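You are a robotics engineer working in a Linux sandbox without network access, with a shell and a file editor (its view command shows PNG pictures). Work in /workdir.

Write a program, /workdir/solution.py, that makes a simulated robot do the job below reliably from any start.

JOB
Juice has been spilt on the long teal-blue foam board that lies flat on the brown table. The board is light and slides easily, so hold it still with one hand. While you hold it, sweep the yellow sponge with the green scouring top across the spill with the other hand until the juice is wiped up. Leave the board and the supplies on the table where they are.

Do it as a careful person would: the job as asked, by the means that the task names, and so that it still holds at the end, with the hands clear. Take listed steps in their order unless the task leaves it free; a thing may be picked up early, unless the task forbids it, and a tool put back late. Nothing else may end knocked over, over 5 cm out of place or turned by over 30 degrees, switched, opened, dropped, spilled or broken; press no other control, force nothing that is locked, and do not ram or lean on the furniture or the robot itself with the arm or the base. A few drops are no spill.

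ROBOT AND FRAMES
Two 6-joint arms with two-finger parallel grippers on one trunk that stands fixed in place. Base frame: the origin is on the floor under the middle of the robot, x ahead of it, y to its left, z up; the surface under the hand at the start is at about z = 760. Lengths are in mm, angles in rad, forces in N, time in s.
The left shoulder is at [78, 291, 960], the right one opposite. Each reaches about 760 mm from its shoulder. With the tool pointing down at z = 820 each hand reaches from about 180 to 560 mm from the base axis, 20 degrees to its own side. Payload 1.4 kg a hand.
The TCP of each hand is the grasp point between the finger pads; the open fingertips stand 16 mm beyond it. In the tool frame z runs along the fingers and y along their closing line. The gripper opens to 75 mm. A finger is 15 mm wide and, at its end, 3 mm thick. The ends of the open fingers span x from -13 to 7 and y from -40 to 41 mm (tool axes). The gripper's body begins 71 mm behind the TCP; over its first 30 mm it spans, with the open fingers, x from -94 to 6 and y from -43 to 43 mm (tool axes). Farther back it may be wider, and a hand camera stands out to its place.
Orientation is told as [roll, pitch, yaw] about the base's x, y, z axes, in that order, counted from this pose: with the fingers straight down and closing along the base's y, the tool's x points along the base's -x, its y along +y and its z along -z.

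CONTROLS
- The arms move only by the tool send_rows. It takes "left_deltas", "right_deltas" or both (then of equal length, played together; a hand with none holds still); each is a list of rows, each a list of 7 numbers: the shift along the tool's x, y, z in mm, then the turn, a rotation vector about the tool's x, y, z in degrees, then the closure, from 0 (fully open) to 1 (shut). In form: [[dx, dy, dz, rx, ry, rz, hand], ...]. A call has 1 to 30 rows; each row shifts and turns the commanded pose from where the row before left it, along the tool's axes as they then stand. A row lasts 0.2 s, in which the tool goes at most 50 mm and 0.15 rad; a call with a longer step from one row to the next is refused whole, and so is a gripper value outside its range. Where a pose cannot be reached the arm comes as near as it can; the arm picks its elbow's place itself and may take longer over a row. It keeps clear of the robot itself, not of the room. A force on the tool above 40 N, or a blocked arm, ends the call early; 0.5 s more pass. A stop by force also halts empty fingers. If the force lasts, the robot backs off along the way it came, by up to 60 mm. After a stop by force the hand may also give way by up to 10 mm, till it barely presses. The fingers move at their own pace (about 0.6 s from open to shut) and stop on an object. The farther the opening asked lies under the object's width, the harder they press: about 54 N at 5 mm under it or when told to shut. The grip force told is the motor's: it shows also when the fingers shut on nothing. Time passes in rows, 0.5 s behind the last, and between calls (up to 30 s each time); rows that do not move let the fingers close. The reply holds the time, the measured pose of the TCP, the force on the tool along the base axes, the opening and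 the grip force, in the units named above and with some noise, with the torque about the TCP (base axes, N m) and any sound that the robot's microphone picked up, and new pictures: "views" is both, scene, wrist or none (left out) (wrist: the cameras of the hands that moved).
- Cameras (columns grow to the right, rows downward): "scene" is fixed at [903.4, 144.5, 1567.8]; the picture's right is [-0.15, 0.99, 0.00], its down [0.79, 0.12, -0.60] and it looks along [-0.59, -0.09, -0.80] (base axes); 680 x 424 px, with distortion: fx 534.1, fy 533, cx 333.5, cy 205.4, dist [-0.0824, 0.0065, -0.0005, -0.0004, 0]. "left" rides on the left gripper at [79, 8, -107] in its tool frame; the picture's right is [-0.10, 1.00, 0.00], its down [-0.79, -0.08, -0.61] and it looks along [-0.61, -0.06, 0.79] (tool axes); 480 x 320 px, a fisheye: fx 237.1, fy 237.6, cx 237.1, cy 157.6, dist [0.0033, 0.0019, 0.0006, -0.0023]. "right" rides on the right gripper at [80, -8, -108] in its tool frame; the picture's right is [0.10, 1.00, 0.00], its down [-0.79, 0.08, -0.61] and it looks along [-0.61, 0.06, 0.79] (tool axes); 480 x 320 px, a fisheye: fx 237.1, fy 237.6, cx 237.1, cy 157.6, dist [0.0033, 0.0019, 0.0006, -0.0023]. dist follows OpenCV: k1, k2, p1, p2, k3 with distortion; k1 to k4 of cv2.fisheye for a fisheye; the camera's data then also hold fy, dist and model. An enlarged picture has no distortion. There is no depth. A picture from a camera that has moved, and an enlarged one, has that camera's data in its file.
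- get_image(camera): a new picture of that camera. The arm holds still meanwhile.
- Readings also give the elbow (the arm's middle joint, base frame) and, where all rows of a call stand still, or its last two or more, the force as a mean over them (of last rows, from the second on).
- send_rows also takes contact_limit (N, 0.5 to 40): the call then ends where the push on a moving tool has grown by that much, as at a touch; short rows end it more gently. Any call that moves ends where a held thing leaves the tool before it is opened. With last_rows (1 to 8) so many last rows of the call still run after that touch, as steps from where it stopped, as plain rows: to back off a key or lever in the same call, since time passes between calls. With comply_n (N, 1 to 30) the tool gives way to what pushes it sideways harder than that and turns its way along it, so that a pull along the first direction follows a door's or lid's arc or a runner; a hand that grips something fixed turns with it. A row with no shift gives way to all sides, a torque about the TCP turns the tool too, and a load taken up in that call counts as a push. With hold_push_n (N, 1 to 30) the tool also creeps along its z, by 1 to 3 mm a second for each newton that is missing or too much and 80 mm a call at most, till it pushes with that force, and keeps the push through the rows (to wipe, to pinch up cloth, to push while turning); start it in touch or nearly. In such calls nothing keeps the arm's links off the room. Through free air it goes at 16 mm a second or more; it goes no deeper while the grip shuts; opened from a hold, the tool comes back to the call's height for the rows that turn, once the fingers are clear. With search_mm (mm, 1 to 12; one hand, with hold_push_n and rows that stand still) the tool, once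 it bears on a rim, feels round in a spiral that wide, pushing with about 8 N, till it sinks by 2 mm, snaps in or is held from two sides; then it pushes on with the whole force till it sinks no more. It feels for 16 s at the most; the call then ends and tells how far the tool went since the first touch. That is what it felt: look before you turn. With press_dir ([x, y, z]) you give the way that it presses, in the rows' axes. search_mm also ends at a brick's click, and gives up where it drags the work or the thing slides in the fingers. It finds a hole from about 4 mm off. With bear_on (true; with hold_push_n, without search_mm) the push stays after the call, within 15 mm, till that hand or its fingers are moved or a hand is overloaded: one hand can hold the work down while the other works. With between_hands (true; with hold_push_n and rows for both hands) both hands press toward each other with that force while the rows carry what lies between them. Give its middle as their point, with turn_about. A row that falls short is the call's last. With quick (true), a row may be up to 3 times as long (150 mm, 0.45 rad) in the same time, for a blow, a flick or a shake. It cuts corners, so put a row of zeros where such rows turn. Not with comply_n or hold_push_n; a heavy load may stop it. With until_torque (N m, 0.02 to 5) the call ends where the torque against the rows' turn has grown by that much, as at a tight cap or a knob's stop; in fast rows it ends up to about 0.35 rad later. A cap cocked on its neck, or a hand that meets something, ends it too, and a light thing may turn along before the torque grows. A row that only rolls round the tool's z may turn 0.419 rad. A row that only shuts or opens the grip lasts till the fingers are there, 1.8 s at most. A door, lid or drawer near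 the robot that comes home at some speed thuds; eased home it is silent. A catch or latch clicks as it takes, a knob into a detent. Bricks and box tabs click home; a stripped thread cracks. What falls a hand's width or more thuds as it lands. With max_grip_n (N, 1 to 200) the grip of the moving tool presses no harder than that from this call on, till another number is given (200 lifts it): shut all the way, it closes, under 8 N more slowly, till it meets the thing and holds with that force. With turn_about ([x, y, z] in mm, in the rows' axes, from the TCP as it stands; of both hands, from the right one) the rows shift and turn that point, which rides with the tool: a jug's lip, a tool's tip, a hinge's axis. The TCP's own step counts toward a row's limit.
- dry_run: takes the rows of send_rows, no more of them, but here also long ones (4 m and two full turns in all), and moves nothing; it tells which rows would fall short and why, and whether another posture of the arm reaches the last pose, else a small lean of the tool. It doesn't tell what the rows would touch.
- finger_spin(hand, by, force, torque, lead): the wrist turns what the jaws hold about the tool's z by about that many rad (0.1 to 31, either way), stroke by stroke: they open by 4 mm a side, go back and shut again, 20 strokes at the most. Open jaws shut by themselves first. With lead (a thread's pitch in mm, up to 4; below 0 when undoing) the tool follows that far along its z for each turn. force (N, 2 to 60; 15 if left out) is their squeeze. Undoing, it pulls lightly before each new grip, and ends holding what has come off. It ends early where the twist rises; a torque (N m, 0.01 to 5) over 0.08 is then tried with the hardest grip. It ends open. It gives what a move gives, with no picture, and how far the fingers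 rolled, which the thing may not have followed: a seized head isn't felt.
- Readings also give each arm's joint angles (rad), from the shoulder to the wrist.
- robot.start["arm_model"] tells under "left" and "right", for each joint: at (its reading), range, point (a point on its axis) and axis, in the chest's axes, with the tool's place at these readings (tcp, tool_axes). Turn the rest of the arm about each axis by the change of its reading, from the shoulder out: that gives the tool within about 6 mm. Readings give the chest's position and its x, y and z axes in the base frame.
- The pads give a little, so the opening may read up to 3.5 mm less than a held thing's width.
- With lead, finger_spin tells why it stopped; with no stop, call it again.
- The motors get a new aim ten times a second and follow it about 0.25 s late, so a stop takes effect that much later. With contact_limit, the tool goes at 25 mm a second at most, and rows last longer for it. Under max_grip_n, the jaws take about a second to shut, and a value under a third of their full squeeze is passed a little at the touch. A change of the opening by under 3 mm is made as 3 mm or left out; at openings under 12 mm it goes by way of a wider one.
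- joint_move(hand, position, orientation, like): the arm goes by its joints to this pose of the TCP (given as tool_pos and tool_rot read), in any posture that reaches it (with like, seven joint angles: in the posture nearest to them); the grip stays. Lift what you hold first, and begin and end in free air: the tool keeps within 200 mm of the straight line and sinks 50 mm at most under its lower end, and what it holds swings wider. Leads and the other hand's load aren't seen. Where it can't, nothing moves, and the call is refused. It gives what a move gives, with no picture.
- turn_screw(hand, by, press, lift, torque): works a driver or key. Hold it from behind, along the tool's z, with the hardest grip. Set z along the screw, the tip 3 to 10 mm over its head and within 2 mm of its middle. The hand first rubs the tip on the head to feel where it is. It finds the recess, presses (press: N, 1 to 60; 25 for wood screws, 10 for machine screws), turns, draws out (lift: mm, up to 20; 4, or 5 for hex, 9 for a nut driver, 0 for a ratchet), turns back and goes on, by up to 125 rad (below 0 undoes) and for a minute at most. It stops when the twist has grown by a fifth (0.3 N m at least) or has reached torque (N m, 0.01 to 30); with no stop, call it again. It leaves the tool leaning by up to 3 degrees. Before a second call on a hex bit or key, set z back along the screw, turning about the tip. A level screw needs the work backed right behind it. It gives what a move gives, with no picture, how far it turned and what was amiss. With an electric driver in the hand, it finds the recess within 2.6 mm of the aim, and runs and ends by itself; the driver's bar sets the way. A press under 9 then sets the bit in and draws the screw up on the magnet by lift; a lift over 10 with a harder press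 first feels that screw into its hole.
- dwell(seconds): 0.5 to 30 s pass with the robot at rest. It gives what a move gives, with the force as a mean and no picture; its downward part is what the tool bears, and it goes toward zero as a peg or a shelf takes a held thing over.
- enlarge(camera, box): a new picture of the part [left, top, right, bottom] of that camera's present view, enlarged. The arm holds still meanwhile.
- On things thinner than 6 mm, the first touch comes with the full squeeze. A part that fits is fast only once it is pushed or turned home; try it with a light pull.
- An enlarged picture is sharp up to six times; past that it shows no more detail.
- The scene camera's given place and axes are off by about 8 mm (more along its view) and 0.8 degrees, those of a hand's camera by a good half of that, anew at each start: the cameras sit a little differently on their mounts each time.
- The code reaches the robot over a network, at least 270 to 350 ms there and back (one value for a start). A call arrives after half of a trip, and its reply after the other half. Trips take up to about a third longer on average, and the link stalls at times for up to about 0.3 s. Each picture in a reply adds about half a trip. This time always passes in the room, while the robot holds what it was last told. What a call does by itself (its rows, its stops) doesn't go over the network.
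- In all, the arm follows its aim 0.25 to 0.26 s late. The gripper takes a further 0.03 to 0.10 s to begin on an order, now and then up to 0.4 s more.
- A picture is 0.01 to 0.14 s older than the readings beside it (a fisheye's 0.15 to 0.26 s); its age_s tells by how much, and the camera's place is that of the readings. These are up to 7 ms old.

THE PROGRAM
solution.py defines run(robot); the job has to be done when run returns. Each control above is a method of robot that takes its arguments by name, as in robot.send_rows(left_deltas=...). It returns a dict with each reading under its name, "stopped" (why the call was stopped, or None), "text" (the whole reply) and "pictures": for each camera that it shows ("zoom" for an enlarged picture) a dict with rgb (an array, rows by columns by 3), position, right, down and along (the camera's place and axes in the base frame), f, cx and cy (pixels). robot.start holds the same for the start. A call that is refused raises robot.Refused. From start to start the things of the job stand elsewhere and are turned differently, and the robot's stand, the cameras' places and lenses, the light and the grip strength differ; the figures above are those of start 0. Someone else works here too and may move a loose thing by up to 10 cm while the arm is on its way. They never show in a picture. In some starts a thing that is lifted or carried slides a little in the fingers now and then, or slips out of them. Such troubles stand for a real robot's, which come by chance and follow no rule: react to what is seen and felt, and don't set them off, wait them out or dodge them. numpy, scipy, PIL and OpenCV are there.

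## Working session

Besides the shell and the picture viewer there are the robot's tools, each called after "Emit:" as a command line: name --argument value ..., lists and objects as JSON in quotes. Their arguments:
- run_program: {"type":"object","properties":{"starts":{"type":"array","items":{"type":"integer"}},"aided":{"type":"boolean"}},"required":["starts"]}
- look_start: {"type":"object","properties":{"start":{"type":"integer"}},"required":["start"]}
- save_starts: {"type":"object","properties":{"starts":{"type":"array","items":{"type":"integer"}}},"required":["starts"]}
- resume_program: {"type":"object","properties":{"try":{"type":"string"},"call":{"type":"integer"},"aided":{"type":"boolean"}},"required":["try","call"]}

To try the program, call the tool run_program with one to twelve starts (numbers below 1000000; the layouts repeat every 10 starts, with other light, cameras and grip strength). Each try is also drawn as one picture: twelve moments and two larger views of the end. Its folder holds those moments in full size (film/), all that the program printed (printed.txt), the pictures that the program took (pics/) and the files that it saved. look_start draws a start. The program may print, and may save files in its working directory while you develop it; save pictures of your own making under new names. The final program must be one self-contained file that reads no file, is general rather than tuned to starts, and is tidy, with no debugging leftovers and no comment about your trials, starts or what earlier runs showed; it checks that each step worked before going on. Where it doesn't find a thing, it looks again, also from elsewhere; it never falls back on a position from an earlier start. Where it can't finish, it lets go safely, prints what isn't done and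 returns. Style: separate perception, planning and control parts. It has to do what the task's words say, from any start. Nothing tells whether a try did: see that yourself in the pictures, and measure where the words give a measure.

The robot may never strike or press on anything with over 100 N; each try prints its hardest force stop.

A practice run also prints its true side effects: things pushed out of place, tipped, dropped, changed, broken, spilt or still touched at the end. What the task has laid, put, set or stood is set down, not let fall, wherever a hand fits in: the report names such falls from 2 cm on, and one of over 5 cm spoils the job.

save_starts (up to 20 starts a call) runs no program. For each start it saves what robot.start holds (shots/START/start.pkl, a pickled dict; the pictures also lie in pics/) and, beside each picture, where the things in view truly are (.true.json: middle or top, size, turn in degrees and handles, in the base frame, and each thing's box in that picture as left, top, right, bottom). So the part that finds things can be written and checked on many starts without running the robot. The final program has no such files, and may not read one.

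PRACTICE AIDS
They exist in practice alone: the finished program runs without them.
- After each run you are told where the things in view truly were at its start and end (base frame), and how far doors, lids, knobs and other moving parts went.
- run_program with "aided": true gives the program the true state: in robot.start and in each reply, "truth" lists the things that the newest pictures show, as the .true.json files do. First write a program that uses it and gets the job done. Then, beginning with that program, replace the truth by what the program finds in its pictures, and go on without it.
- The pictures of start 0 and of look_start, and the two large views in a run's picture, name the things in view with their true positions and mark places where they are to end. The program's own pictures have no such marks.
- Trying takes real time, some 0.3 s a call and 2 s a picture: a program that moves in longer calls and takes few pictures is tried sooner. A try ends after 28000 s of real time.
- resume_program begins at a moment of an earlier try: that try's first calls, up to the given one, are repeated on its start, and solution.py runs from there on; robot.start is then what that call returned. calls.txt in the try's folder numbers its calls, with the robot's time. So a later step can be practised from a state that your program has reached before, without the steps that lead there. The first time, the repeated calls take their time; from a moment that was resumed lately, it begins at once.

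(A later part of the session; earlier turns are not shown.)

View /workdir/my/scenes0.png

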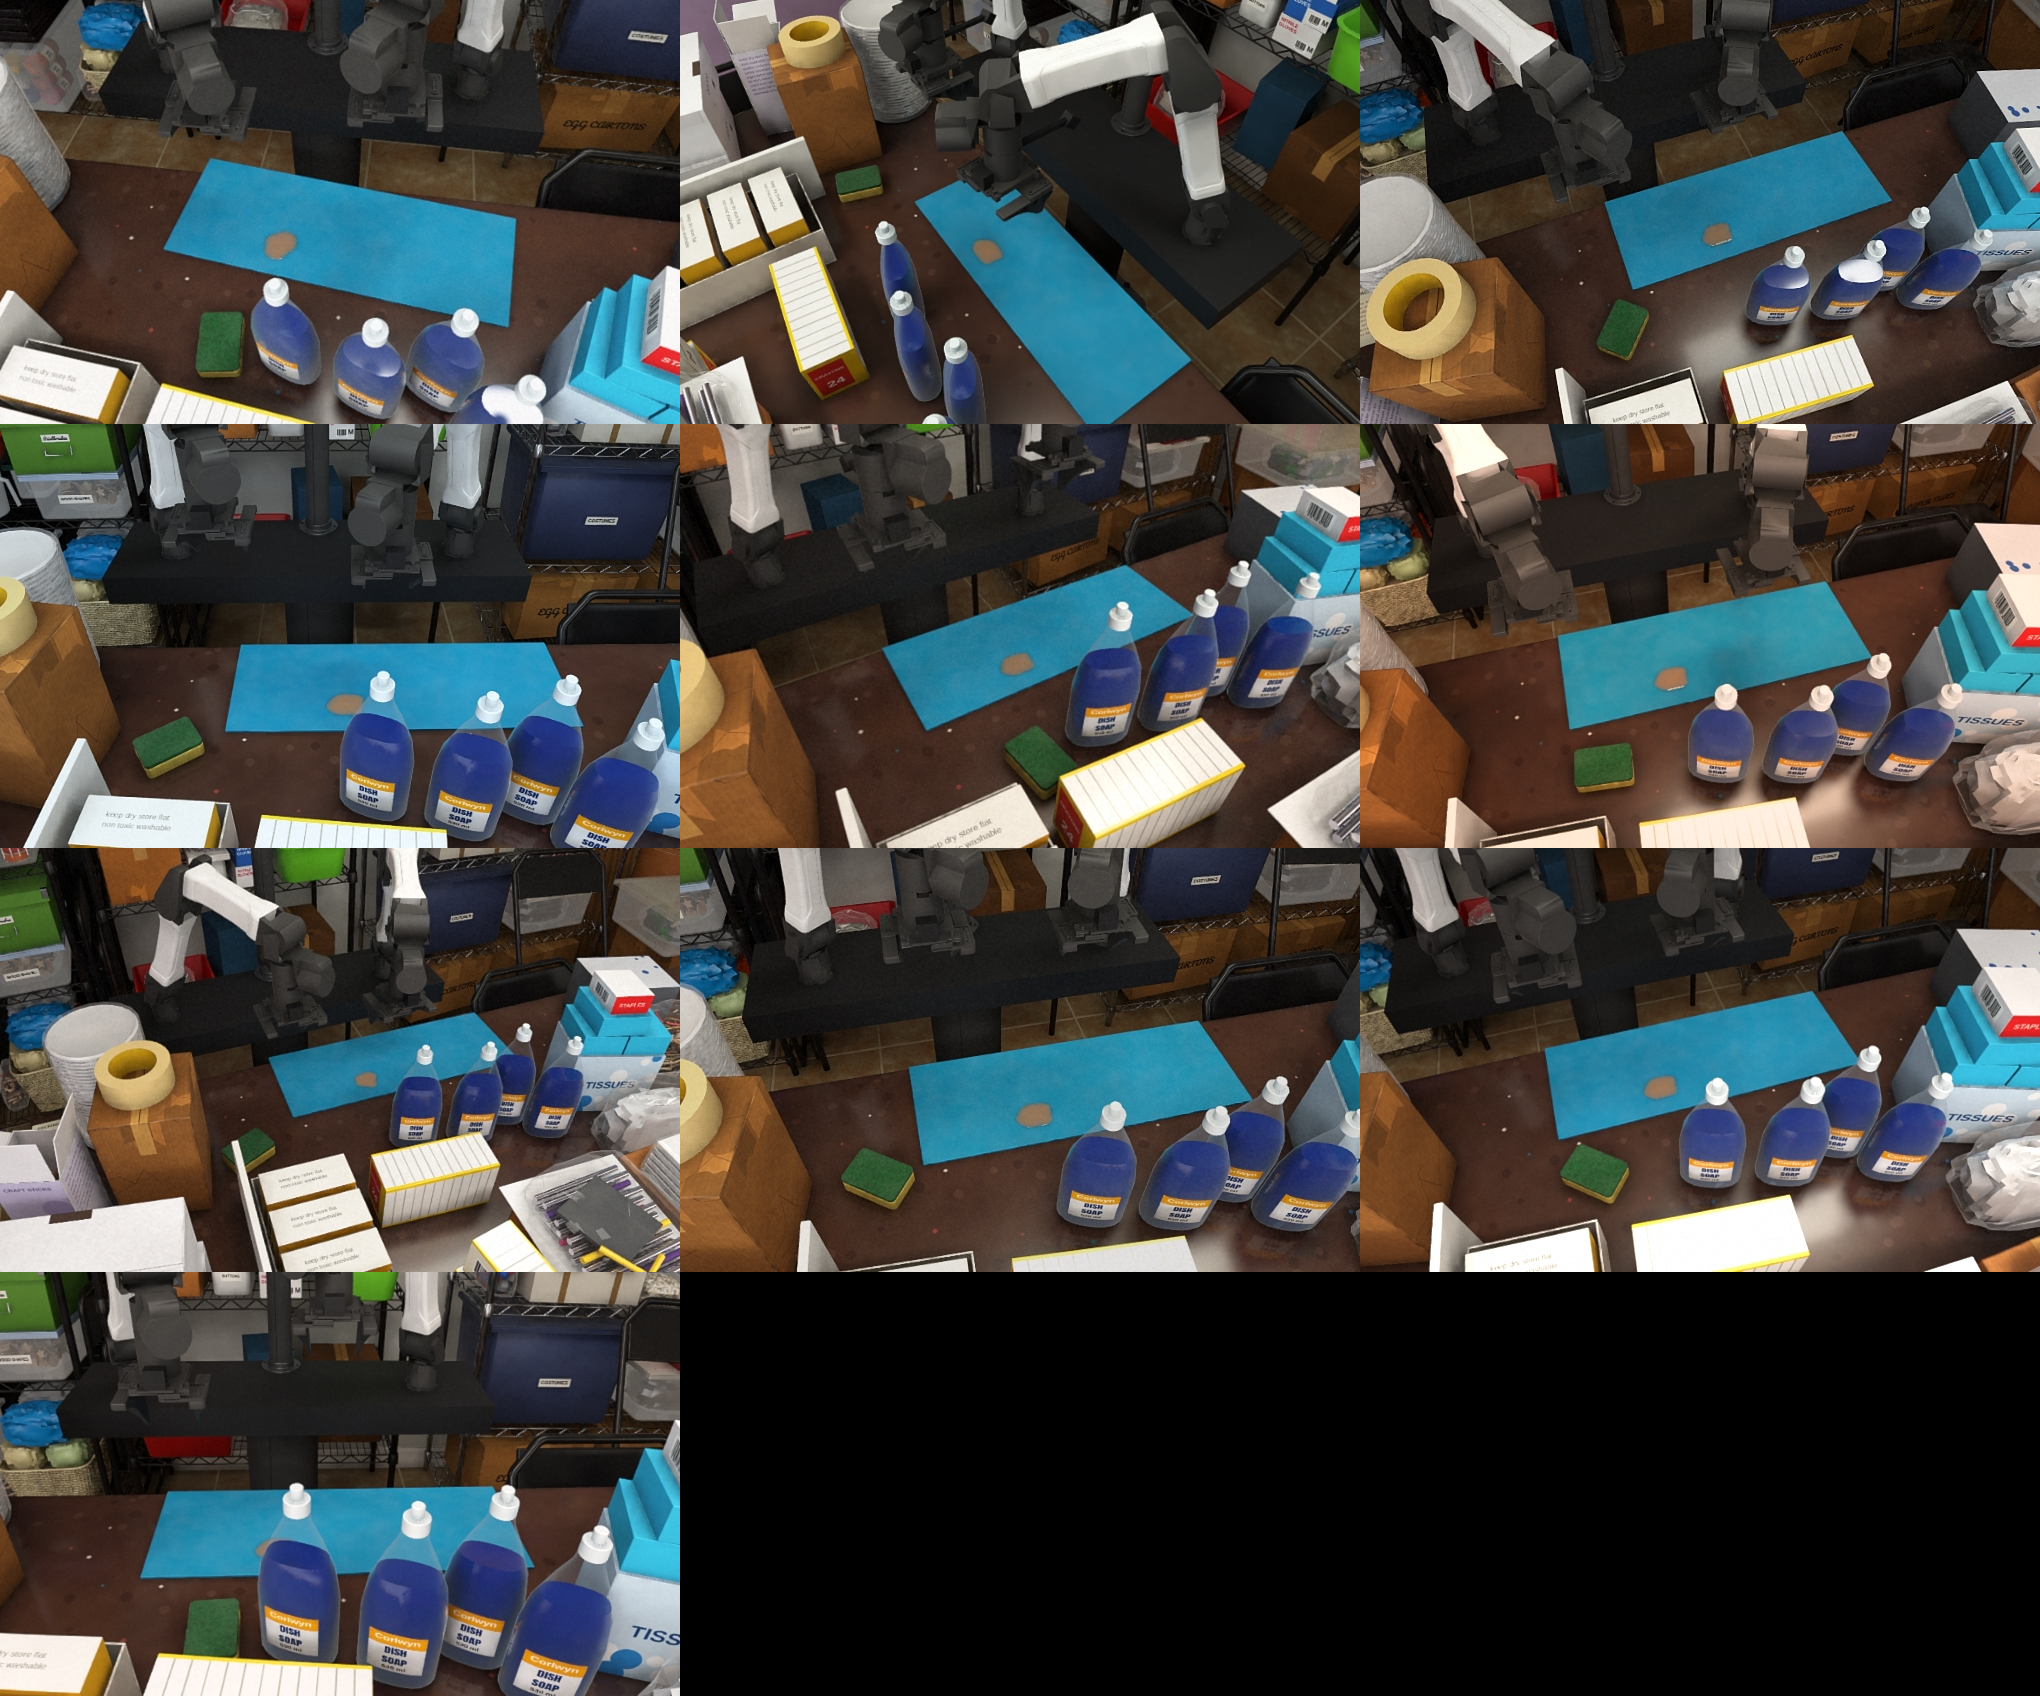

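View /workdir/my/scenes10.png

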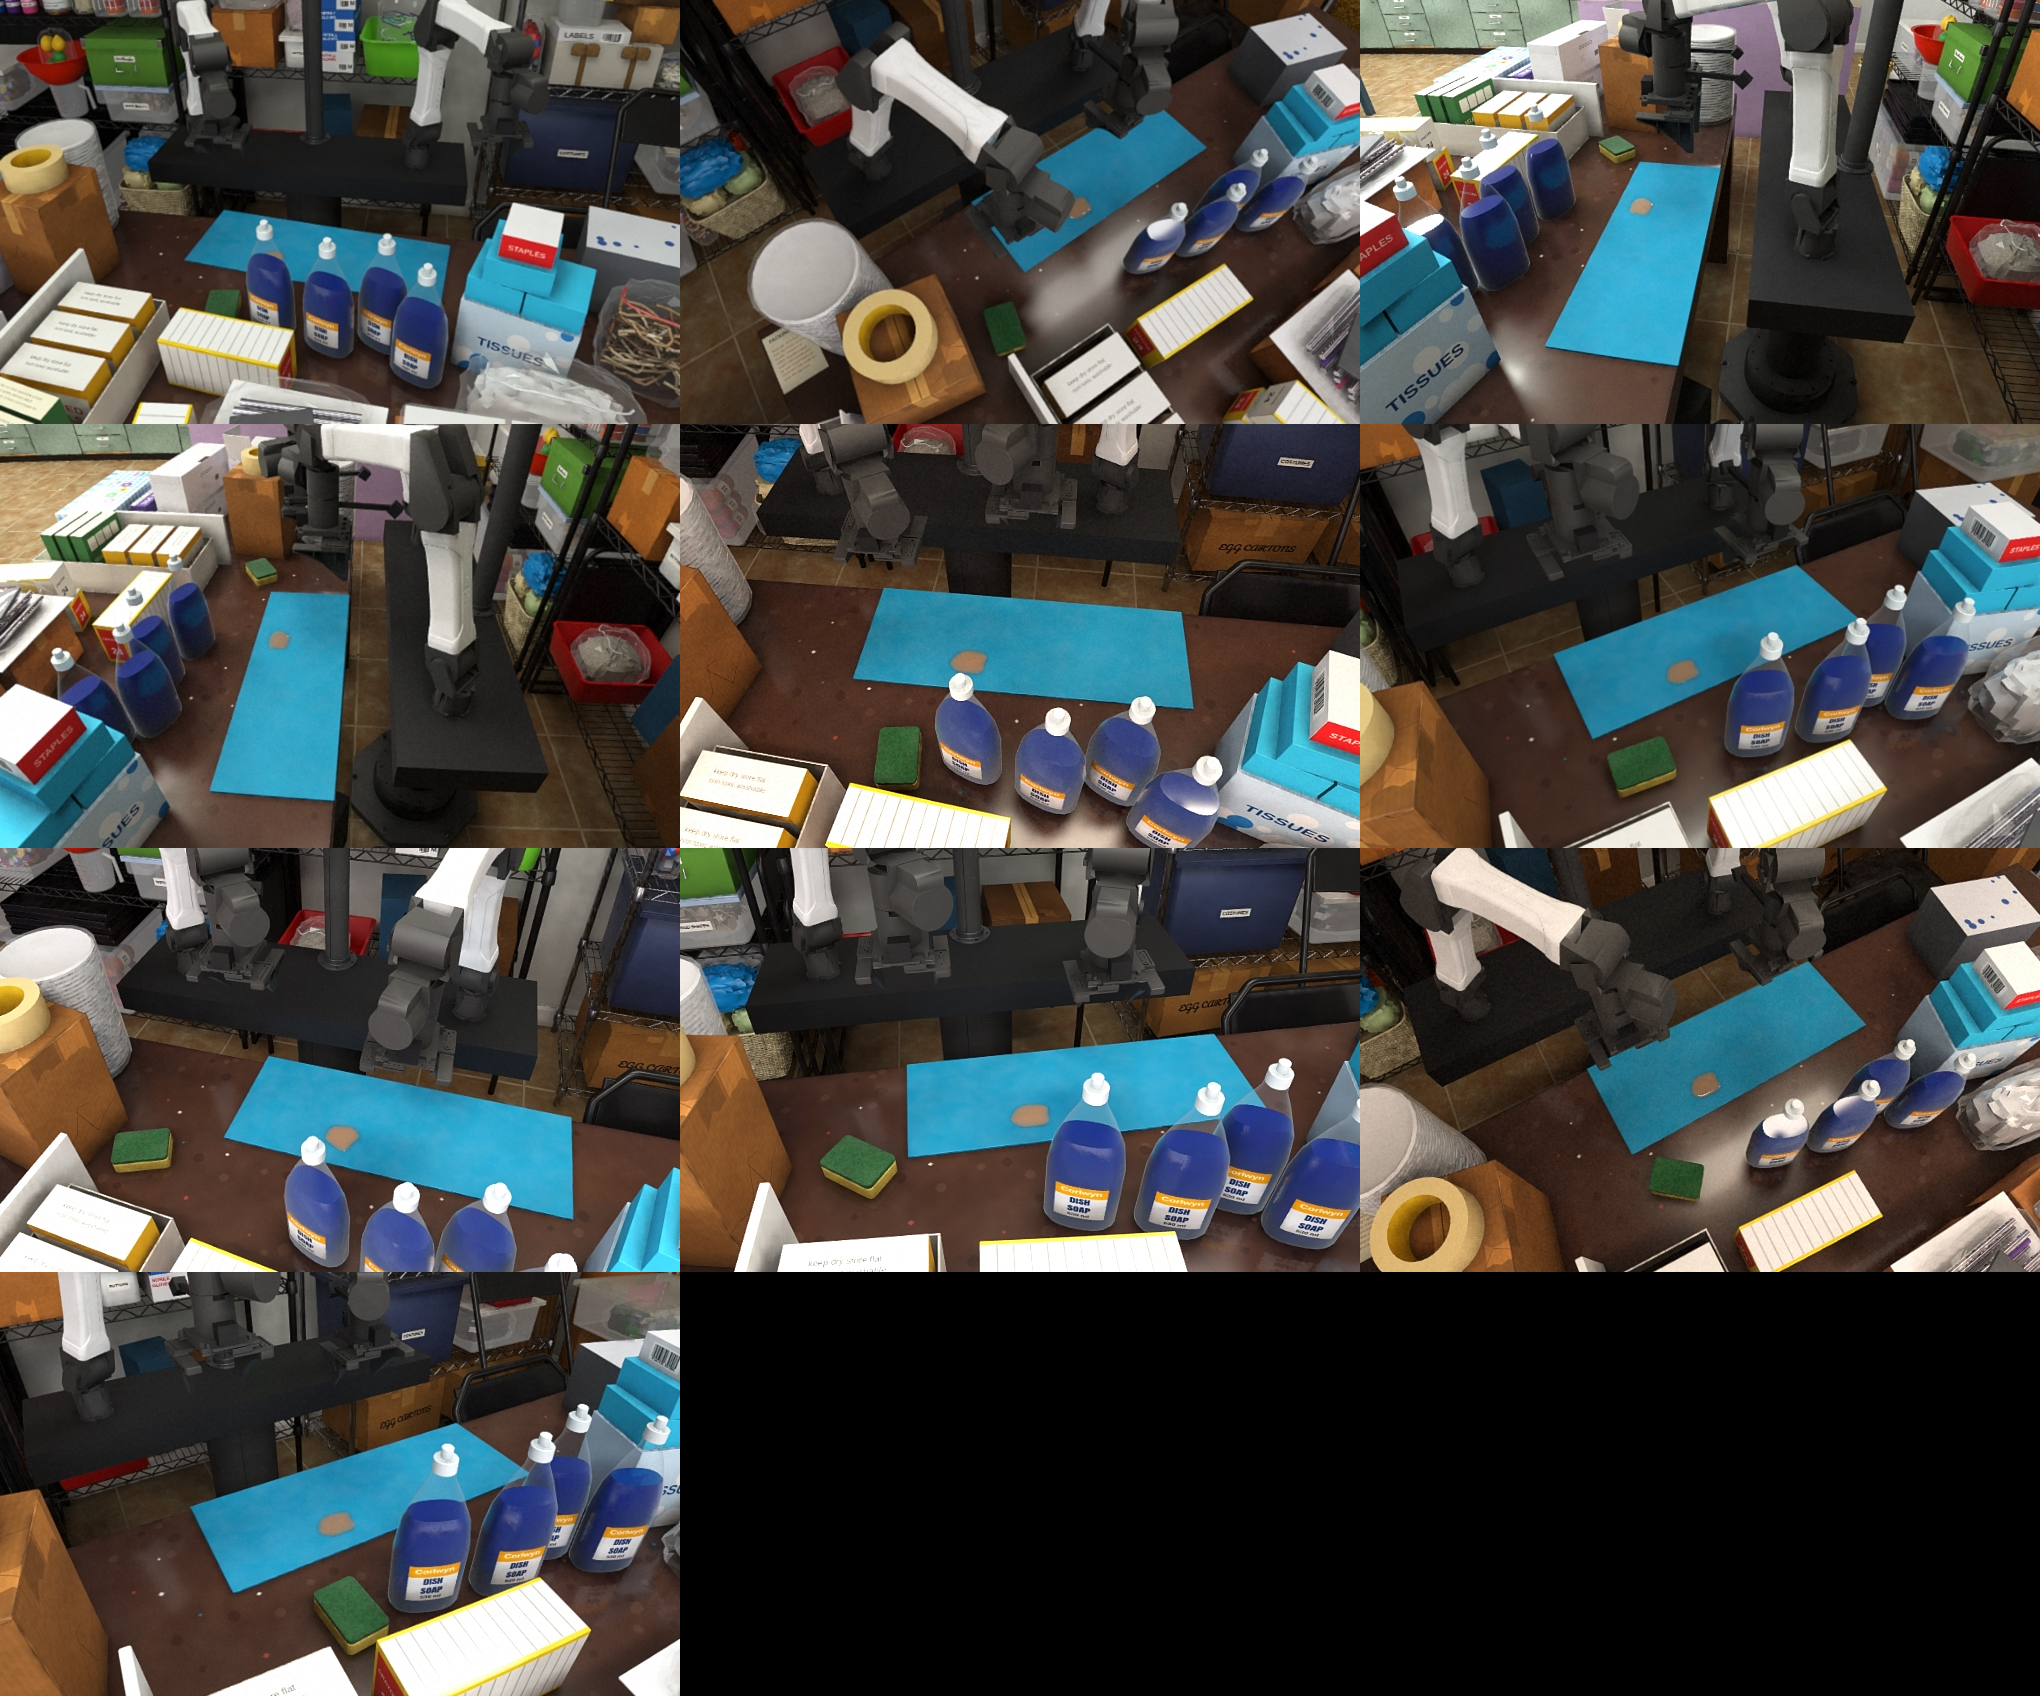

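```bash
cd /workdir; cat > my/tab.py <<'E'
import json,pickle,numpy as np
for s in range(20):
    d=pickle.load(open(f'shots/{s}/start.pkl','rb'))
    T={}
    for c in ('scene','left','right'):
        for t in json.load(open(f'shots/{s}/pics/000_{c}.true.json'))['things']:
            T[(t['name'],tuple(t['centre']) if 'centre' in t else 0)]=t
    print('---',s,'L',d['left_tool_pos'],d['left_tool_rot'],'R',d['right_tool_pos'],d['right_tool_rot'],'chest',d['chest position'], 'cam',d['pictures']['scene']['position'], d['pictures']['scene']['f'],d['pictures']['right']['f'],d['pictures']['right']['rgb'].shape)
    for k,t in T.items():
        if s<10 and (s<2 or t['name'] in('sponge','teal foam board','dish soap bottle','tall brown box')) or t['name'] in('sponge','teal foam board'):
            print('   ',{a:b for a,b in t.items() if a!='box'})
E
python3 my/tab.py | sed "s/'//g; s/\.0//g" | cut -c1-220
```

```text
--- 0 L [297.8, 149.6, 1001.2] [-005, 004, 002] R [313.5, -112.1, 969.8] [007, 002, 0] chest [-0.1, -0.1, 960.1] cam [ 903.4  144.5 1567.8] 534.1 237.1 (320, 480, 3)
    {name: teal foam board, centre: [371, 86, 762], size: [600, 220, 5], yaw: 83, tilt: 0, foot_top_z: [760, 765]}
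    {name: sponge, centre: [607, -74, 776], corners: [[558, -52, 777], [568, -111, 763], [656, -96, 763], [646, -37, 763]], top_z: 792}
    {name: dish soap bottle, centre: [615, 35, 889], size: [96, 53, 258], yaw: 68, tilt: 0, foot_top_z: [760, 1018]}
    {name: dish soap bottle, centre: [625, 255, 889], size: [96, 53, 258], yaw: 62, tilt: 0, foot_top_z: [760, 1018]}
    {name: dish soap bottle, centre: [650, 155, 889], size: [96, 53, 258], yaw: 70, tilt: 0, foot_top_z: [760, 1018]}
    {name: masking tape roll, centre: [530, -475, 1039], size: [124, 118, 48], yaw: 90, tilt: 0, foot_top_z: [1015, 1063]}
    {name: tall brown box, centre: [540, -470, 887], size: [165, 170, 255], yaw: 80, tilt: 0, foot_top_z: [760, 1015]}
    {name: paper plate pack, centre: [350, -545, 895], size: [180, 180, 270], yaw: 90, tilt: 0, foot_top_z: [760, 1030]}
    {name: chalk box, centre: [618, 459, 950], size: [95, 120, 50], yaw: 70, tilt: 0, foot_top_z: [925, 975]}
--- 1 L [319.5, 97.7, 949.2] [-003, -003, -002] R [286.2, -172.5, 988] [009, -004, -002] chest [-0.1, 0.2, 960] cam [ 680.5  570.6 1591.8] 520.1 237.1 (320, 480, 3)
    {name: teal foam board, centre: [320, 150, 762], size: [600, 220, 5], yaw: 90, tilt: 0, foot_top_z: [760, 765]}
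    {name: sponge, centre: [509, -257, 776], corners: [[457, -273, 763], [543, -299, 777], [561, -241, 763], [475, -215, 763]], top_z: 792}
    {name: dish soap bottle, centre: [565, 85, 889], size: [96, 53, 258], yaw: 68, tilt: 0, foot_top_z: [760, 1018]}
    {name: dish soap bottle, centre: [600, 205, 889], size: [96, 53, 258], yaw: 70, tilt: 0, foot_top_z: [760, 1018]}
    {name: masking tape roll, centre: [480, -425, 1039], size: [124, 118, 48], yaw: 90, tilt: 0, foot_top_z: [1015, 1063]}
    {name: paper plate pack, centre: [300, -495, 895], size: [180, 180, 270], yaw: 90, tilt: 0, foot_top_z: [760, 1030]}
    {name: tall brown box, centre: [490, -420, 887], size: [165, 170, 255], yaw: 80, tilt: 0, foot_top_z: [760, 1015]}
    {name: dish soap bottle, centre: [575, 305, 889], size: [96, 53, 258], yaw: 62, tilt: 0, foot_top_z: [760, 1018]}
    {name: crayon multipack, centre: [710, 45, 817], size: [220, 85, 115], yaw: 84, tilt: 0, foot_top_z: [760, 875]}
    {name: pencil box, centre: [682, -192, 830], size: [155, 66, 135], yaw: 87, tilt: 0, foot_top_z: [763, 898]}
    {name: dish soap bottle, centre: [645, 375, 889], size: [96, 53, 258], yaw: 65, tilt: 0, foot_top_z: [760, 1018]}
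--- 2 L [290, 159.8, 973.9] [0, 016, 0] R [311.3, -118.5, 949.1] [007, 0, 002] chest [0, 0.1, 959.9] cam [ 848.9 -109.2 1614.6] 464.9 237.1 (320, 480, 3)
    {name: teal foam board, centre: [370, 200, 762], size: [600, 220, 5], yaw: 90, tilt: 0, foot_top_z: [760, 765]}
    {name: sponge, centre: [554, -139, 776], corners: [[501, -132, 763], [568, -191, 763], [607, -146, 763], [540, -87, 777]], top_z: 792}
    {name: tall brown box, centre: [540, -370, 887], size: [165, 170, 255], yaw: 80, tilt: 0, foot_top_z: [760, 1015]}
    {name: dish soap bottle, centre: [615, 135, 889], size: [96, 53, 258], yaw: 68, tilt: 0, foot_top_z: [760, 1018]}
    {name: dish soap bottle, centre: [650, 255, 889], size: [96, 53, 258], yaw: 70, tilt: 0, foot_top_z: [760, 1018]}
    {name: dish soap bottle, centre: [625, 355, 889], size: [96, 53, 258], yaw: 62, tilt: 0, foot_top_z: [760, 1018]}
--- 3 L [310.8, 119.1, 948.9] [-009, -002, -003] R [299.9, -145, 1014.8] [009, 0, 002] chest [-0.2, 0.1, 960] cam [1068.5   23.4 1445.2] 544.5 237.1 (320, 480, 3)
    {name: teal foam board, centre: [370, 150, 762], size: [600, 220, 5], yaw: 90, tilt: 0, foot_top_z: [760, 765]}
    {name: sponge, centre: [523, -231, 776], corners: [[473, -211, 763], [524, -285, 763], [573, -251, 763], [523, -177, 777]], top_z: 792}
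    {name: dish soap bottle, centre: [615, 85, 889], size: [96, 53, 258], yaw: 68, tilt: 0, foot_top_z: [760, 1018]}
    {name: dish soap bottle, centre: [650, 205, 889], size: [96, 53, 258], yaw: 70, tilt: 0, foot_top_z: [760, 1018]}
    {name: dish soap bottle, centre: [625, 305, 889], size: [96, 53, 258], yaw: 62, tilt: 0, foot_top_z: [760, 1018]}
    {name: tall brown box, centre: [540, -420, 887], size: [165, 170, 255], yaw: 80, tilt: 0, foot_top_z: [760, 1015]}
--- 4 L [273.7, 190.5, 1020.6] [-001, 003, 0] R [311.5, -115.7, 985.4] [009, 002, 003] chest [0, -0.1, 960.1] cam [ 945.3 -268.  1361.7] 470.8 237.1 (320, 480, 3)
    {name: teal foam board, centre: [370, 150, 762], size: [600, 220, 5], yaw: 90, tilt: 0, foot_top_z: [760, 765]}
    {name: sponge, centre: [624, -29, 776], corners: [[575, -6, 789], [584, -65, 763], [673, -52, 763], [664, 7, 777]], top_z: 792}
    {name: dish soap bottle, centre: [615, 85, 889], size: [96, 53, 258], yaw: 68, tilt: 0, foot_top_z: [760, 1018]}
    {name: tall brown box, centre: [540, -420, 887], size: [165, 170, 255], yaw: 80, tilt: 0, foot_top_z: [760, 1015]}
    {name: dish soap bottle, centre: [625, 305, 889], size: [96, 53, 258], yaw: 62, tilt: 0, foot_top_z: [760, 1018]}
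    {name: dish soap bottle, centre: [650, 205, 889], size: [96, 53, 258], yaw: 70, tilt: 0, foot_top_z: [760, 1018]}
--- 5 L [361.7, 160.8, 949.4] [003, -007, -002] R [343.1, -195.4, 948.4] [007, -003, 0] chest [0, -0, 960.1] cam [ 914.7  -92.5 1542. ] 480.3 237.1 (320, 480, 3)
    {name: teal foam board, centre: [370, 100, 762], size: [600, 220, 5], yaw: 90, tilt: 0, foot_top_z: [760, 765]}
    {name: sponge, centre: [572, -150, 776], corners: [[537, -191, 763], [597, -198, 763], [607, -109, 789], [547, -102, 763]], top_z: 792}
    {name: dish soap bottle, centre: [625, 255, 889], size: [96, 53, 258], yaw: 62, tilt: 0, foot_top_z: [760, 1018]}
    {name: dish soap bottle, centre: [615, 35, 889], size: [96, 53, 258], yaw: 68, tilt: 0, foot_top_z: [760, 1018]}
    {name: dish soap bottle, centre: [650, 155, 889], size: [96, 53, 258], yaw: 70, tilt: 0, foot_top_z: [760, 1018]}
    {name: tall brown box, centre: [540, -470, 887], size: [165, 170, 255], yaw: 80, tilt: 0, foot_top_z: [760, 1015]}
    {name: dish soap bottle, centre: [695, 325, 889], size: [96, 53, 258], yaw: 65, tilt: 0, foot_top_z: [760, 1018]}
--- 6 L [360, 158.7, 948.8] [-007, 003, 0] R [325.5, -68.7, 949] [007, 002, 005] chest [0.2, -0.1, 960.1] cam [1238.  -305.5 1646.2] 544.5 237.1 (320, 480, 3)
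    {name: teal foam board, centre: [311, 216, 762], size: [600, 220, 5], yaw: 89, tilt: 0, foot_top_z: [760, 765]}
    {name: sponge, centre: [487, -205, 776], corners: [[442, -175, 777], [477, -258, 789], [532, -234, 763], [497, -152, 763]], top_z: 792}
    {name: dish soap bottle, centre: [565, 135, 889], size: [96, 53, 258], yaw: 68, tilt: 0, foot_top_z: [760, 1018]}
    {name: dish soap bottle, centre: [600, 255, 889], size: [96, 53, 258], yaw: 70, tilt: 0, foot_top_z: [760, 1018]}
    {name: dish soap bottle, centre: [575, 355, 889], size: [96, 53, 258], yaw: 62, tilt: 0, foot_top_z: [760, 1018]}
    {name: tall brown box, centre: [490, -370, 887], size: [165, 170, 255], yaw: 80, tilt: 0, foot_top_z: [760, 1015]}
    {name: dish soap bottle, centre: [645, 425, 889], size: [96, 53, 258], yaw: 65, tilt: 0, foot_top_z: [760, 1018]}
--- 7 L [295.6, 155.1, 1023] [-007, 0, 002] R [257.4, -88.1, 1017.4] [009, 002, 002] chest [-0.2, -0.1, 960] cam [ 965.  -119.8 1503.7] 534.9 237.1 (320, 480, 3)
    {name: teal foam board, centre: [370, 150, 762], size: [600, 220, 5], yaw: 90, tilt: 0, foot_top_z: [760, 765]}
    {name: sponge, centre: [497, -220, 776], corners: [[446, -238, 789], [494, -274, 763], [548, -202, 763], [500, -166, 777]], top_z: 792}
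    {name: dish soap bottle, centre: [615, 85, 889], size: [96, 53, 258], yaw: 68, tilt: 0, foot_top_z: [760, 1018]}
    {name: dish soap bottle, centre: [650, 205, 889], size: [96, 53, 258], yaw: 70, tilt: 0, foot_top_z: [760, 1018]}
    {name: dish soap bottle, centre: [625, 305, 889], size: [96, 53, 258], yaw: 62, tilt: 0, foot_top_z: [760, 1018]}
--- 8 L [302.7, 140.9, 999.5] [-007, 0, 0] R [312.6, -112.5, 977] [006, 003, 002] chest [0.1, 0, 960.1] cam [ 949.7  -62.  1514.4] 480.4 237.1 (320, 480, 3)
    {name: teal foam board, centre: [370, 150, 762], size: [600, 220, 5], yaw: 90, tilt: 0, foot_top_z: [760, 765]}
    {name: sponge, centre: [568, -98, 776], corners: [[516, -113, 789], [562, -152, 777], [620, -83, 763], [574, -44, 777]], top_z: 792}
    {name: dish soap bottle, centre: [615, 85, 889], size: [96, 53, 258], yaw: 68, tilt: 0, foot_top_z: [760, 1018]}
    {name: dish soap bottle, centre: [650, 205, 889], size: [96, 53, 258], yaw: 70, tilt: 0, foot_top_z: [760, 1018]}
    {name: dish soap bottle, centre: [625, 305, 889], size: [96, 53, 258], yaw: 62, tilt: 0, foot_top_z: [760, 1018]}
    {name: tall brown box, centre: [540, -420, 887], size: [165, 170, 255], yaw: 80, tilt: 0, foot_top_z: [760, 1015]}
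--- 9 L [255.7, 93.5, 1017.9] [-007, 002, 0] R [362.9, -154.5, 948.7] [009, 0, 0] chest [0.1, 0, 959.8] cam [1121.3   34.  1335. ] 544.5 237.1 (320, 480, 3)
    {name: teal foam board, centre: [420, 100, 762], size: [600, 220, 5], yaw: 90, tilt: 0, foot_top_z: [760, 765]}
    {name: sponge, centre: [650, -76, 776], corners: [[604, -48, 763], [607, -108, 763], [696, -104, 789], [693, -44, 763]], top_z: 792}
    {name: dish soap bottle, centre: [665, 35, 889], size: [96, 53, 258], yaw: 68, tilt: 0, foot_top_z: [760, 1018]}
    {name: tall brown box, centre: [590, -470, 887], size: [165, 170, 255], yaw: 80, tilt: 0, foot_top_z: [760, 1015]}
--- 10 L [259.8, 462.8, 1012.3] [011, 003, 002] R [305.9, -131.9, 994] [007, 0, 002] chest [0, 0, 959.8] cam [1372.   282.2 1575.9] 544.5 237.1 (320, 480, 3)
    {name: teal foam board, centre: [371, 86, 762], size: [600, 220, 5], yaw: 83, tilt: 0, foot_top_z: [760, 765]}
    {name: sponge, centre: [607, -74, 776], corners: [[558, -52, 777], [568, -111, 763], [656, -96, 763], [646, -37, 763]], top_z: 792}
--- 11 L [306, 134.2, 985.2] [003, -005, -005] R [359.6, -162.5, 949] [009, -003, 002] chest [0.2, -0.1, 960] cam [ 681.7 -352.1 1637.1] 420.5 237.1 (320, 480, 3)
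    {name: teal foam board, centre: [320, 150, 762], size: [600, 220, 5], yaw: 90, tilt: 0, foot_top_z: [760, 765]}
    {name: sponge, centre: [509, -257, 776], corners: [[457, -273, 763], [543, -299, 777], [561, -241, 763], [475, -215, 763]], top_z: 792}
--- 12 L [296.6, 149.5, 975.9] [-002, 011, 0] R [321.6, -85.3, 948.8] [007, 0, 002] chest [0, 0.2, 960.1] cam [ 162.8  896.8 1358.1] 436 237.1 (320, 480, 3)
    {name: teal foam board, centre: [370, 200, 762], size: [600, 220, 5], yaw: 90, tilt: 0, foot_top_z: [760, 765]}
    {name: sponge, centre: [554, -139, 776], corners: [[501, -132, 763], [568, -191, 763], [607, -146, 763], [540, -87, 777]], top_z: 792}
--- 13 L [262.7, 77, 1009.3] [0, -009, -004] R [314.3, -109.1, 989.1] [009, 002, 003] chest [0.1, -0.2, 959.9] cam [ 229.3  796.5 1445.7] 416.8 237.1 (320, 480, 3)
    {name: teal foam board, centre: [370, 150, 762], size: [600, 220, 5], yaw: 90, tilt: 0, foot_top_z: [760, 765]}
    {name: sponge, centre: [523, -231, 776], corners: [[473, -211, 763], [524, -285, 763], [573, -251, 763], [523, -177, 777]], top_z: 792}
--- 14 L [296.6, 153.1, 1005.2] [003, -002, -004] R [325.9, -72.4, 948.7] [-002, -005, 005] chest [0, -0.1, 960] cam [ 936.   186.1 1536.6] 514.2 237.1 (320, 480, 3)
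    {name: teal foam board, centre: [370, 150, 762], size: [600, 220, 5], yaw: 90, tilt: 0, foot_top_z: [760, 765]}
    {name: sponge, centre: [624, -29, 776], corners: [[575, -5, 789], [584, -65, 763], [673, -52, 763], [664, 7, 777]], top_z: 792}
--- 15 L [361, 162.5, 949.5] [004, -007, 0] R [308.7, -125.9, 994.4] [009, -002, 002] chest [-0, 0, 960] cam [ 928.3 -261.6 1446.2] 468.4 237.1 (320, 480, 3)
    {name: teal foam board, centre: [370, 100, 762], size: [600, 220, 5], yaw: 90, tilt: 0, foot_top_z: [760, 765]}
    {name: sponge, centre: [572, -150, 776], corners: [[537, -191, 763], [597, -198, 763], [607, -108, 789], [547, -102, 763]], top_z: 792}
--- 16 L [329.1, 215.3, 948.6] [-007, 003, 0] R [263.2, -68.5, 1005] [005, 0, 005] chest [-0, 0, 959.8] cam [ 956.9  268.  1540.6] 544.5 237.1 (320, 480, 3)
    {name: teal foam board, centre: [311, 216, 762], size: [600, 220, 5], yaw: 89, tilt: 0, foot_top_z: [760, 765]}
    {name: sponge, centre: [487, -205, 776], corners: [[442, -175, 777], [477, -258, 789], [532, -234, 763], [497, -152, 763]], top_z: 792}
--- 17 L [357.8, 170.5, 948.5] [003, -007, 002] R [311.3, -117.5, 979.6] [009, 0, 003] chest [0, 0, 960.2] cam [1040.2  -68.1 1428.1] 544.5 237.1 (320, 480, 3)
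    {name: teal foam board, centre: [370, 150, 762], size: [600, 220, 5], yaw: 90, tilt: 0, foot_top_z: [760, 765]}
    {name: sponge, centre: [497, -220, 776], corners: [[446, -238, 789], [494, -274, 763], [548, -202, 763], [500, -166, 777]], top_z: 792}
--- 18 L [333.1, 213.6, 990.4] [005, -003, 0] R [324.6, -77.2, 948.4] [-005, -005, 004] chest [0.1, -0.2, 959.9] cam [ 764.6 -175.9 1608.1] 445 237.1 (320, 480, 3)
    {name: teal foam board, centre: [370, 150, 762], size: [600, 220, 5], yaw: 90, tilt: 0, foot_top_z: [760, 765]}
    {name: sponge, centre: [568, -98, 776], corners: [[516, -113, 789], [562, -151, 777], [620, -83, 763], [574, -44, 777]], top_z: 792}
--- 19 L [310.2, 122.1, 948.9] [-007, 0, -002] R [308.9, -124.1, 992.1] [009, 0, 002] chest [0.1, -0, 959.9] cam [1011.2 -297.3 1317.3] 490.5 237.1 (320, 480, 3)
    {name: teal foam board, centre: [420, 100, 762], size: [600, 220, 5], yaw: 90, tilt: 0, foot_top_z: [760, 765]}
    {name: sponge, centre: [650, -76, 776], corners: [[604, -48, 763], [607, -108, 763], [696, -104, 789], [693, -44, 763]], top_z: 792}
```

```bash
cd /workdir; python3 -c "
from PIL import Image
im=Image.new('RGB',(480*4,320*5))
for i in range(10):
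    for j,c in enumerate(('right','left')):
        im.paste(Image.open(f'shots/{i}/pics/000_{c}.png'),((i%2)*960+j*480,(i//2)*320))
im.save(f'my/wr.png')
"
```

```text
(no output)
```

View /workdir/my/wr.png

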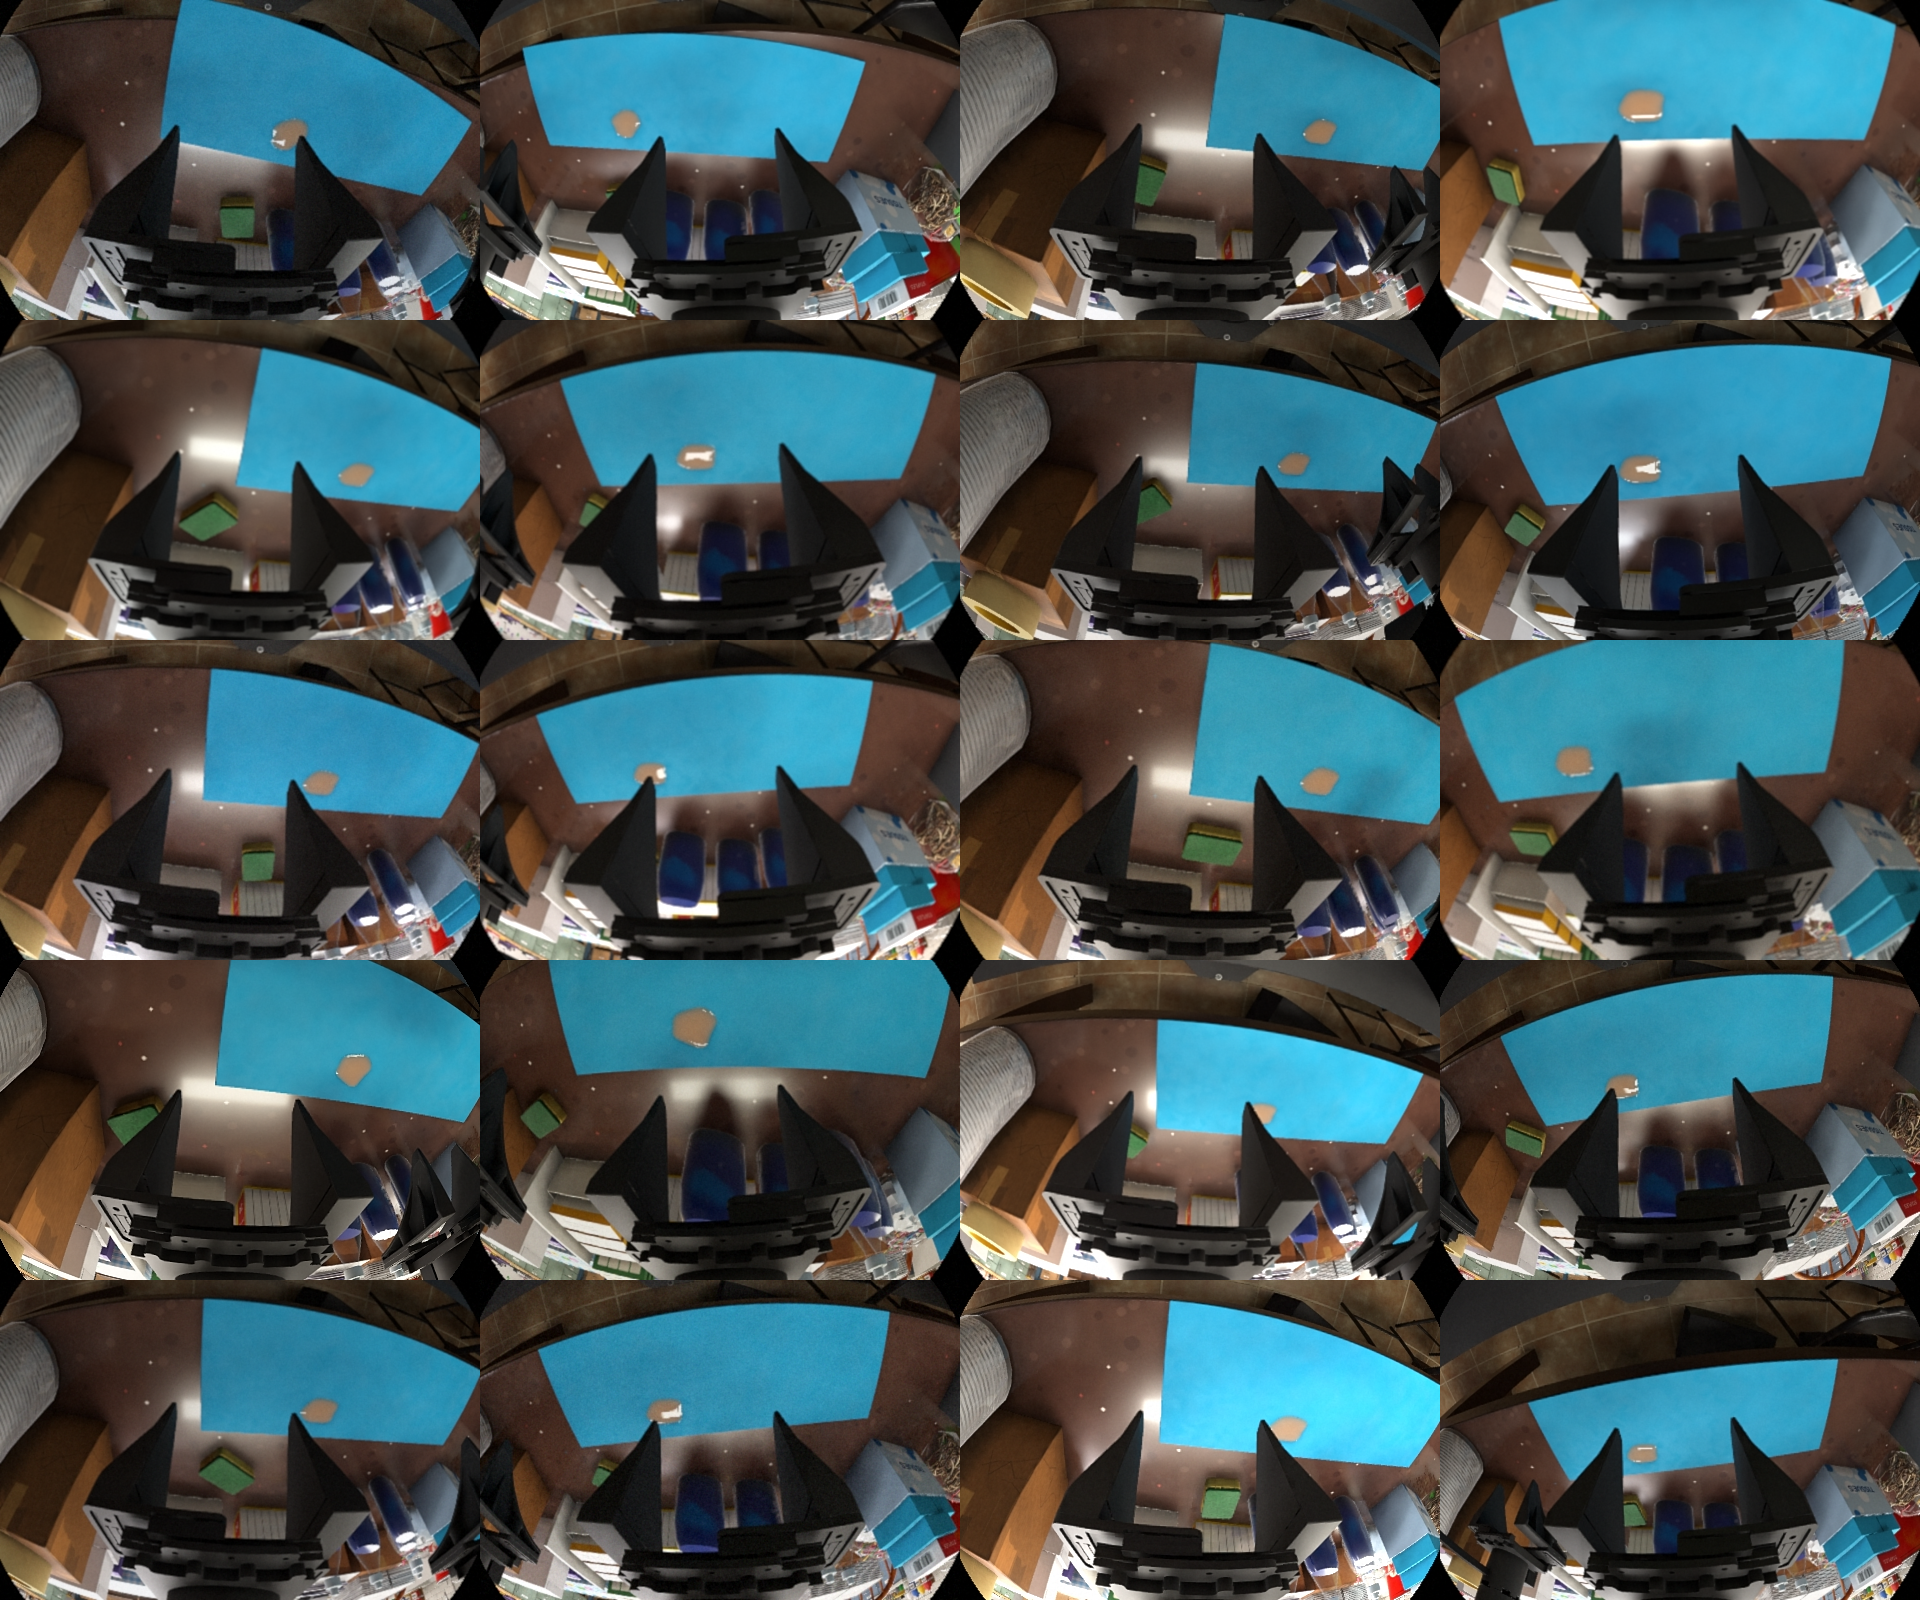

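```bash
cd /workdir; cat > my/lib0.py <<'E'
import numpy as np, cv2, pickle
from scipy.spatial.transform import Rotation as Rot
np.set_printoptions(precision=2, suppress=True, linewidth=160)
R0 = np.diag([-1., 1., -1.])
def rot(rpy): return Rot.from_euler('xyz', rpy).as_matrix() @ R0
def rpy(R): return Rot.from_matrix(R @ R0).as_euler('xyz')
def ori(yaw, tilt, roll=0.):
    return Rot.from_euler('ZYX', [yaw, -tilt, roll], degrees=True).as_matrix() @ R0
LOG=[]
class Arm:
    def __init__(s, robot, side):
        s.robot, s.side = robot, side
        s.r = robot.start
        s.p, s.R = s.pose(); s.g = 0.
    def pose(s):
        return np.array(s.r[s.side+'_tool_pos']), rot(s.r[s.side+'_tool_rot'])
    def rows(s, p, R, g, step=30., turn=6.):
        d = np.asarray(p, float) - s.p
        rv = Rot.from_matrix(s.R.T @ R).as_rotvec()
        n = int(max(1, np.ceil(np.linalg.norm(d)/step), np.ceil(np.degrees(np.linalg.norm(rv))/turn)))
        out = []
        Rk = s.R
        for i in range(n):
            out.append([*map(float, Rk.T @ d / n), *map(float, np.degrees(rv)/n), float(g)])
            Rk = Rk @ Rot.from_rotvec(rv/n).as_matrix()
        return out
    def send(s, rows, tag='', **kw):
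        s.r = s.robot.send_rows(**{s.side+'_deltas': rows}, **kw)
        LOG.append((tag, s.r))
        return s.r
    def show(s, tag):
        p, R = s.pose(); r = s.r
        print(f"{tag:10s} t={r['clock']:.1f} {s.side[0]} cmd{s.p} err{p-s.p} rerr{np.degrees(Rot.from_matrix(R@s.R.T).as_rotvec())} F{r[s.side+'_ft_force']} gap {r[s.side+'_finger_gap']} gf {r[s.side+'_grip_force']} stop={r['stopped']}")
    def go(s, p, R=None, g=None, tag='', step=30., turn=6., still=1, **kw):
        R = s.R if R is None else R
        g = s.g if g is None else g
        rows = s.rows(p, R, g, step, turn) + [[0.]*6+[float(g)]]*still
        while len(rows) > 30:
            s.send(rows[:30]); rows = rows[30:]
        s.send(rows, tag, **kw)
        s.p, s.R, s.g = np.asarray(p, float), R, g
        s.show(tag)
        return s.r
def dump():
    pickle.dump(LOG, open('log.pkl', 'wb'))
E
cat > my/e1.py <<'E'
def run(robot):
    LOG.append(('start', robot.start))
    L, Rr = Arm(robot,'left'), Arm(robot,'right')
    for i in range(3):
        Rr.go(Rr.p, tag='still')
    print(Rr.r['text'])
    L.go([300,300,950], ori(0,0), tag='l1', views='both')
    Rr.go([400,-80,900], ori(0,0), tag='r1', views='both')
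    for i in range(2):
        Rr.go(Rr.p, tag='still')
    LOG.append(('z', robot.enlarge(camera='scene', box=[100,0,400,260])))
    Rr.go([400,-80,850], ori(-80,0), tag='r2', views='both')
    LOG.append(('z', robot.enlarge(camera='scene', box=[100,0,400,260])))
    Rr.go([400,-80,850], ori(0,0), tag='r3', views='both')
    Rr.go([450,-80,850], ori(10,45), tag='r4', views='both')
    LOG.append(('z', robot.enlarge(camera='scene', box=[100,40,400,300])))
    Rr.go([520,-90,850], ori(10,45), tag='r5', views='both')
    Rr.go([450,-80,850], ori(10,45), tag='r6', views='both')
    Rr.go([450,-80,900], ori(10,45), tag='r7', views='both')
    Rr.go([450,-80,850], ori(10,45), tag='r8', views='both')
    print(robot.dry_run(right_deltas=[[0,0,100,0,0,0,0],[0,0,100,0,0,0,0],[-200,0,200,0,0,0,0]]))
    dump()
E
cat my/lib0.py my/e1.py > solution.py
```

```text
(no output)
```

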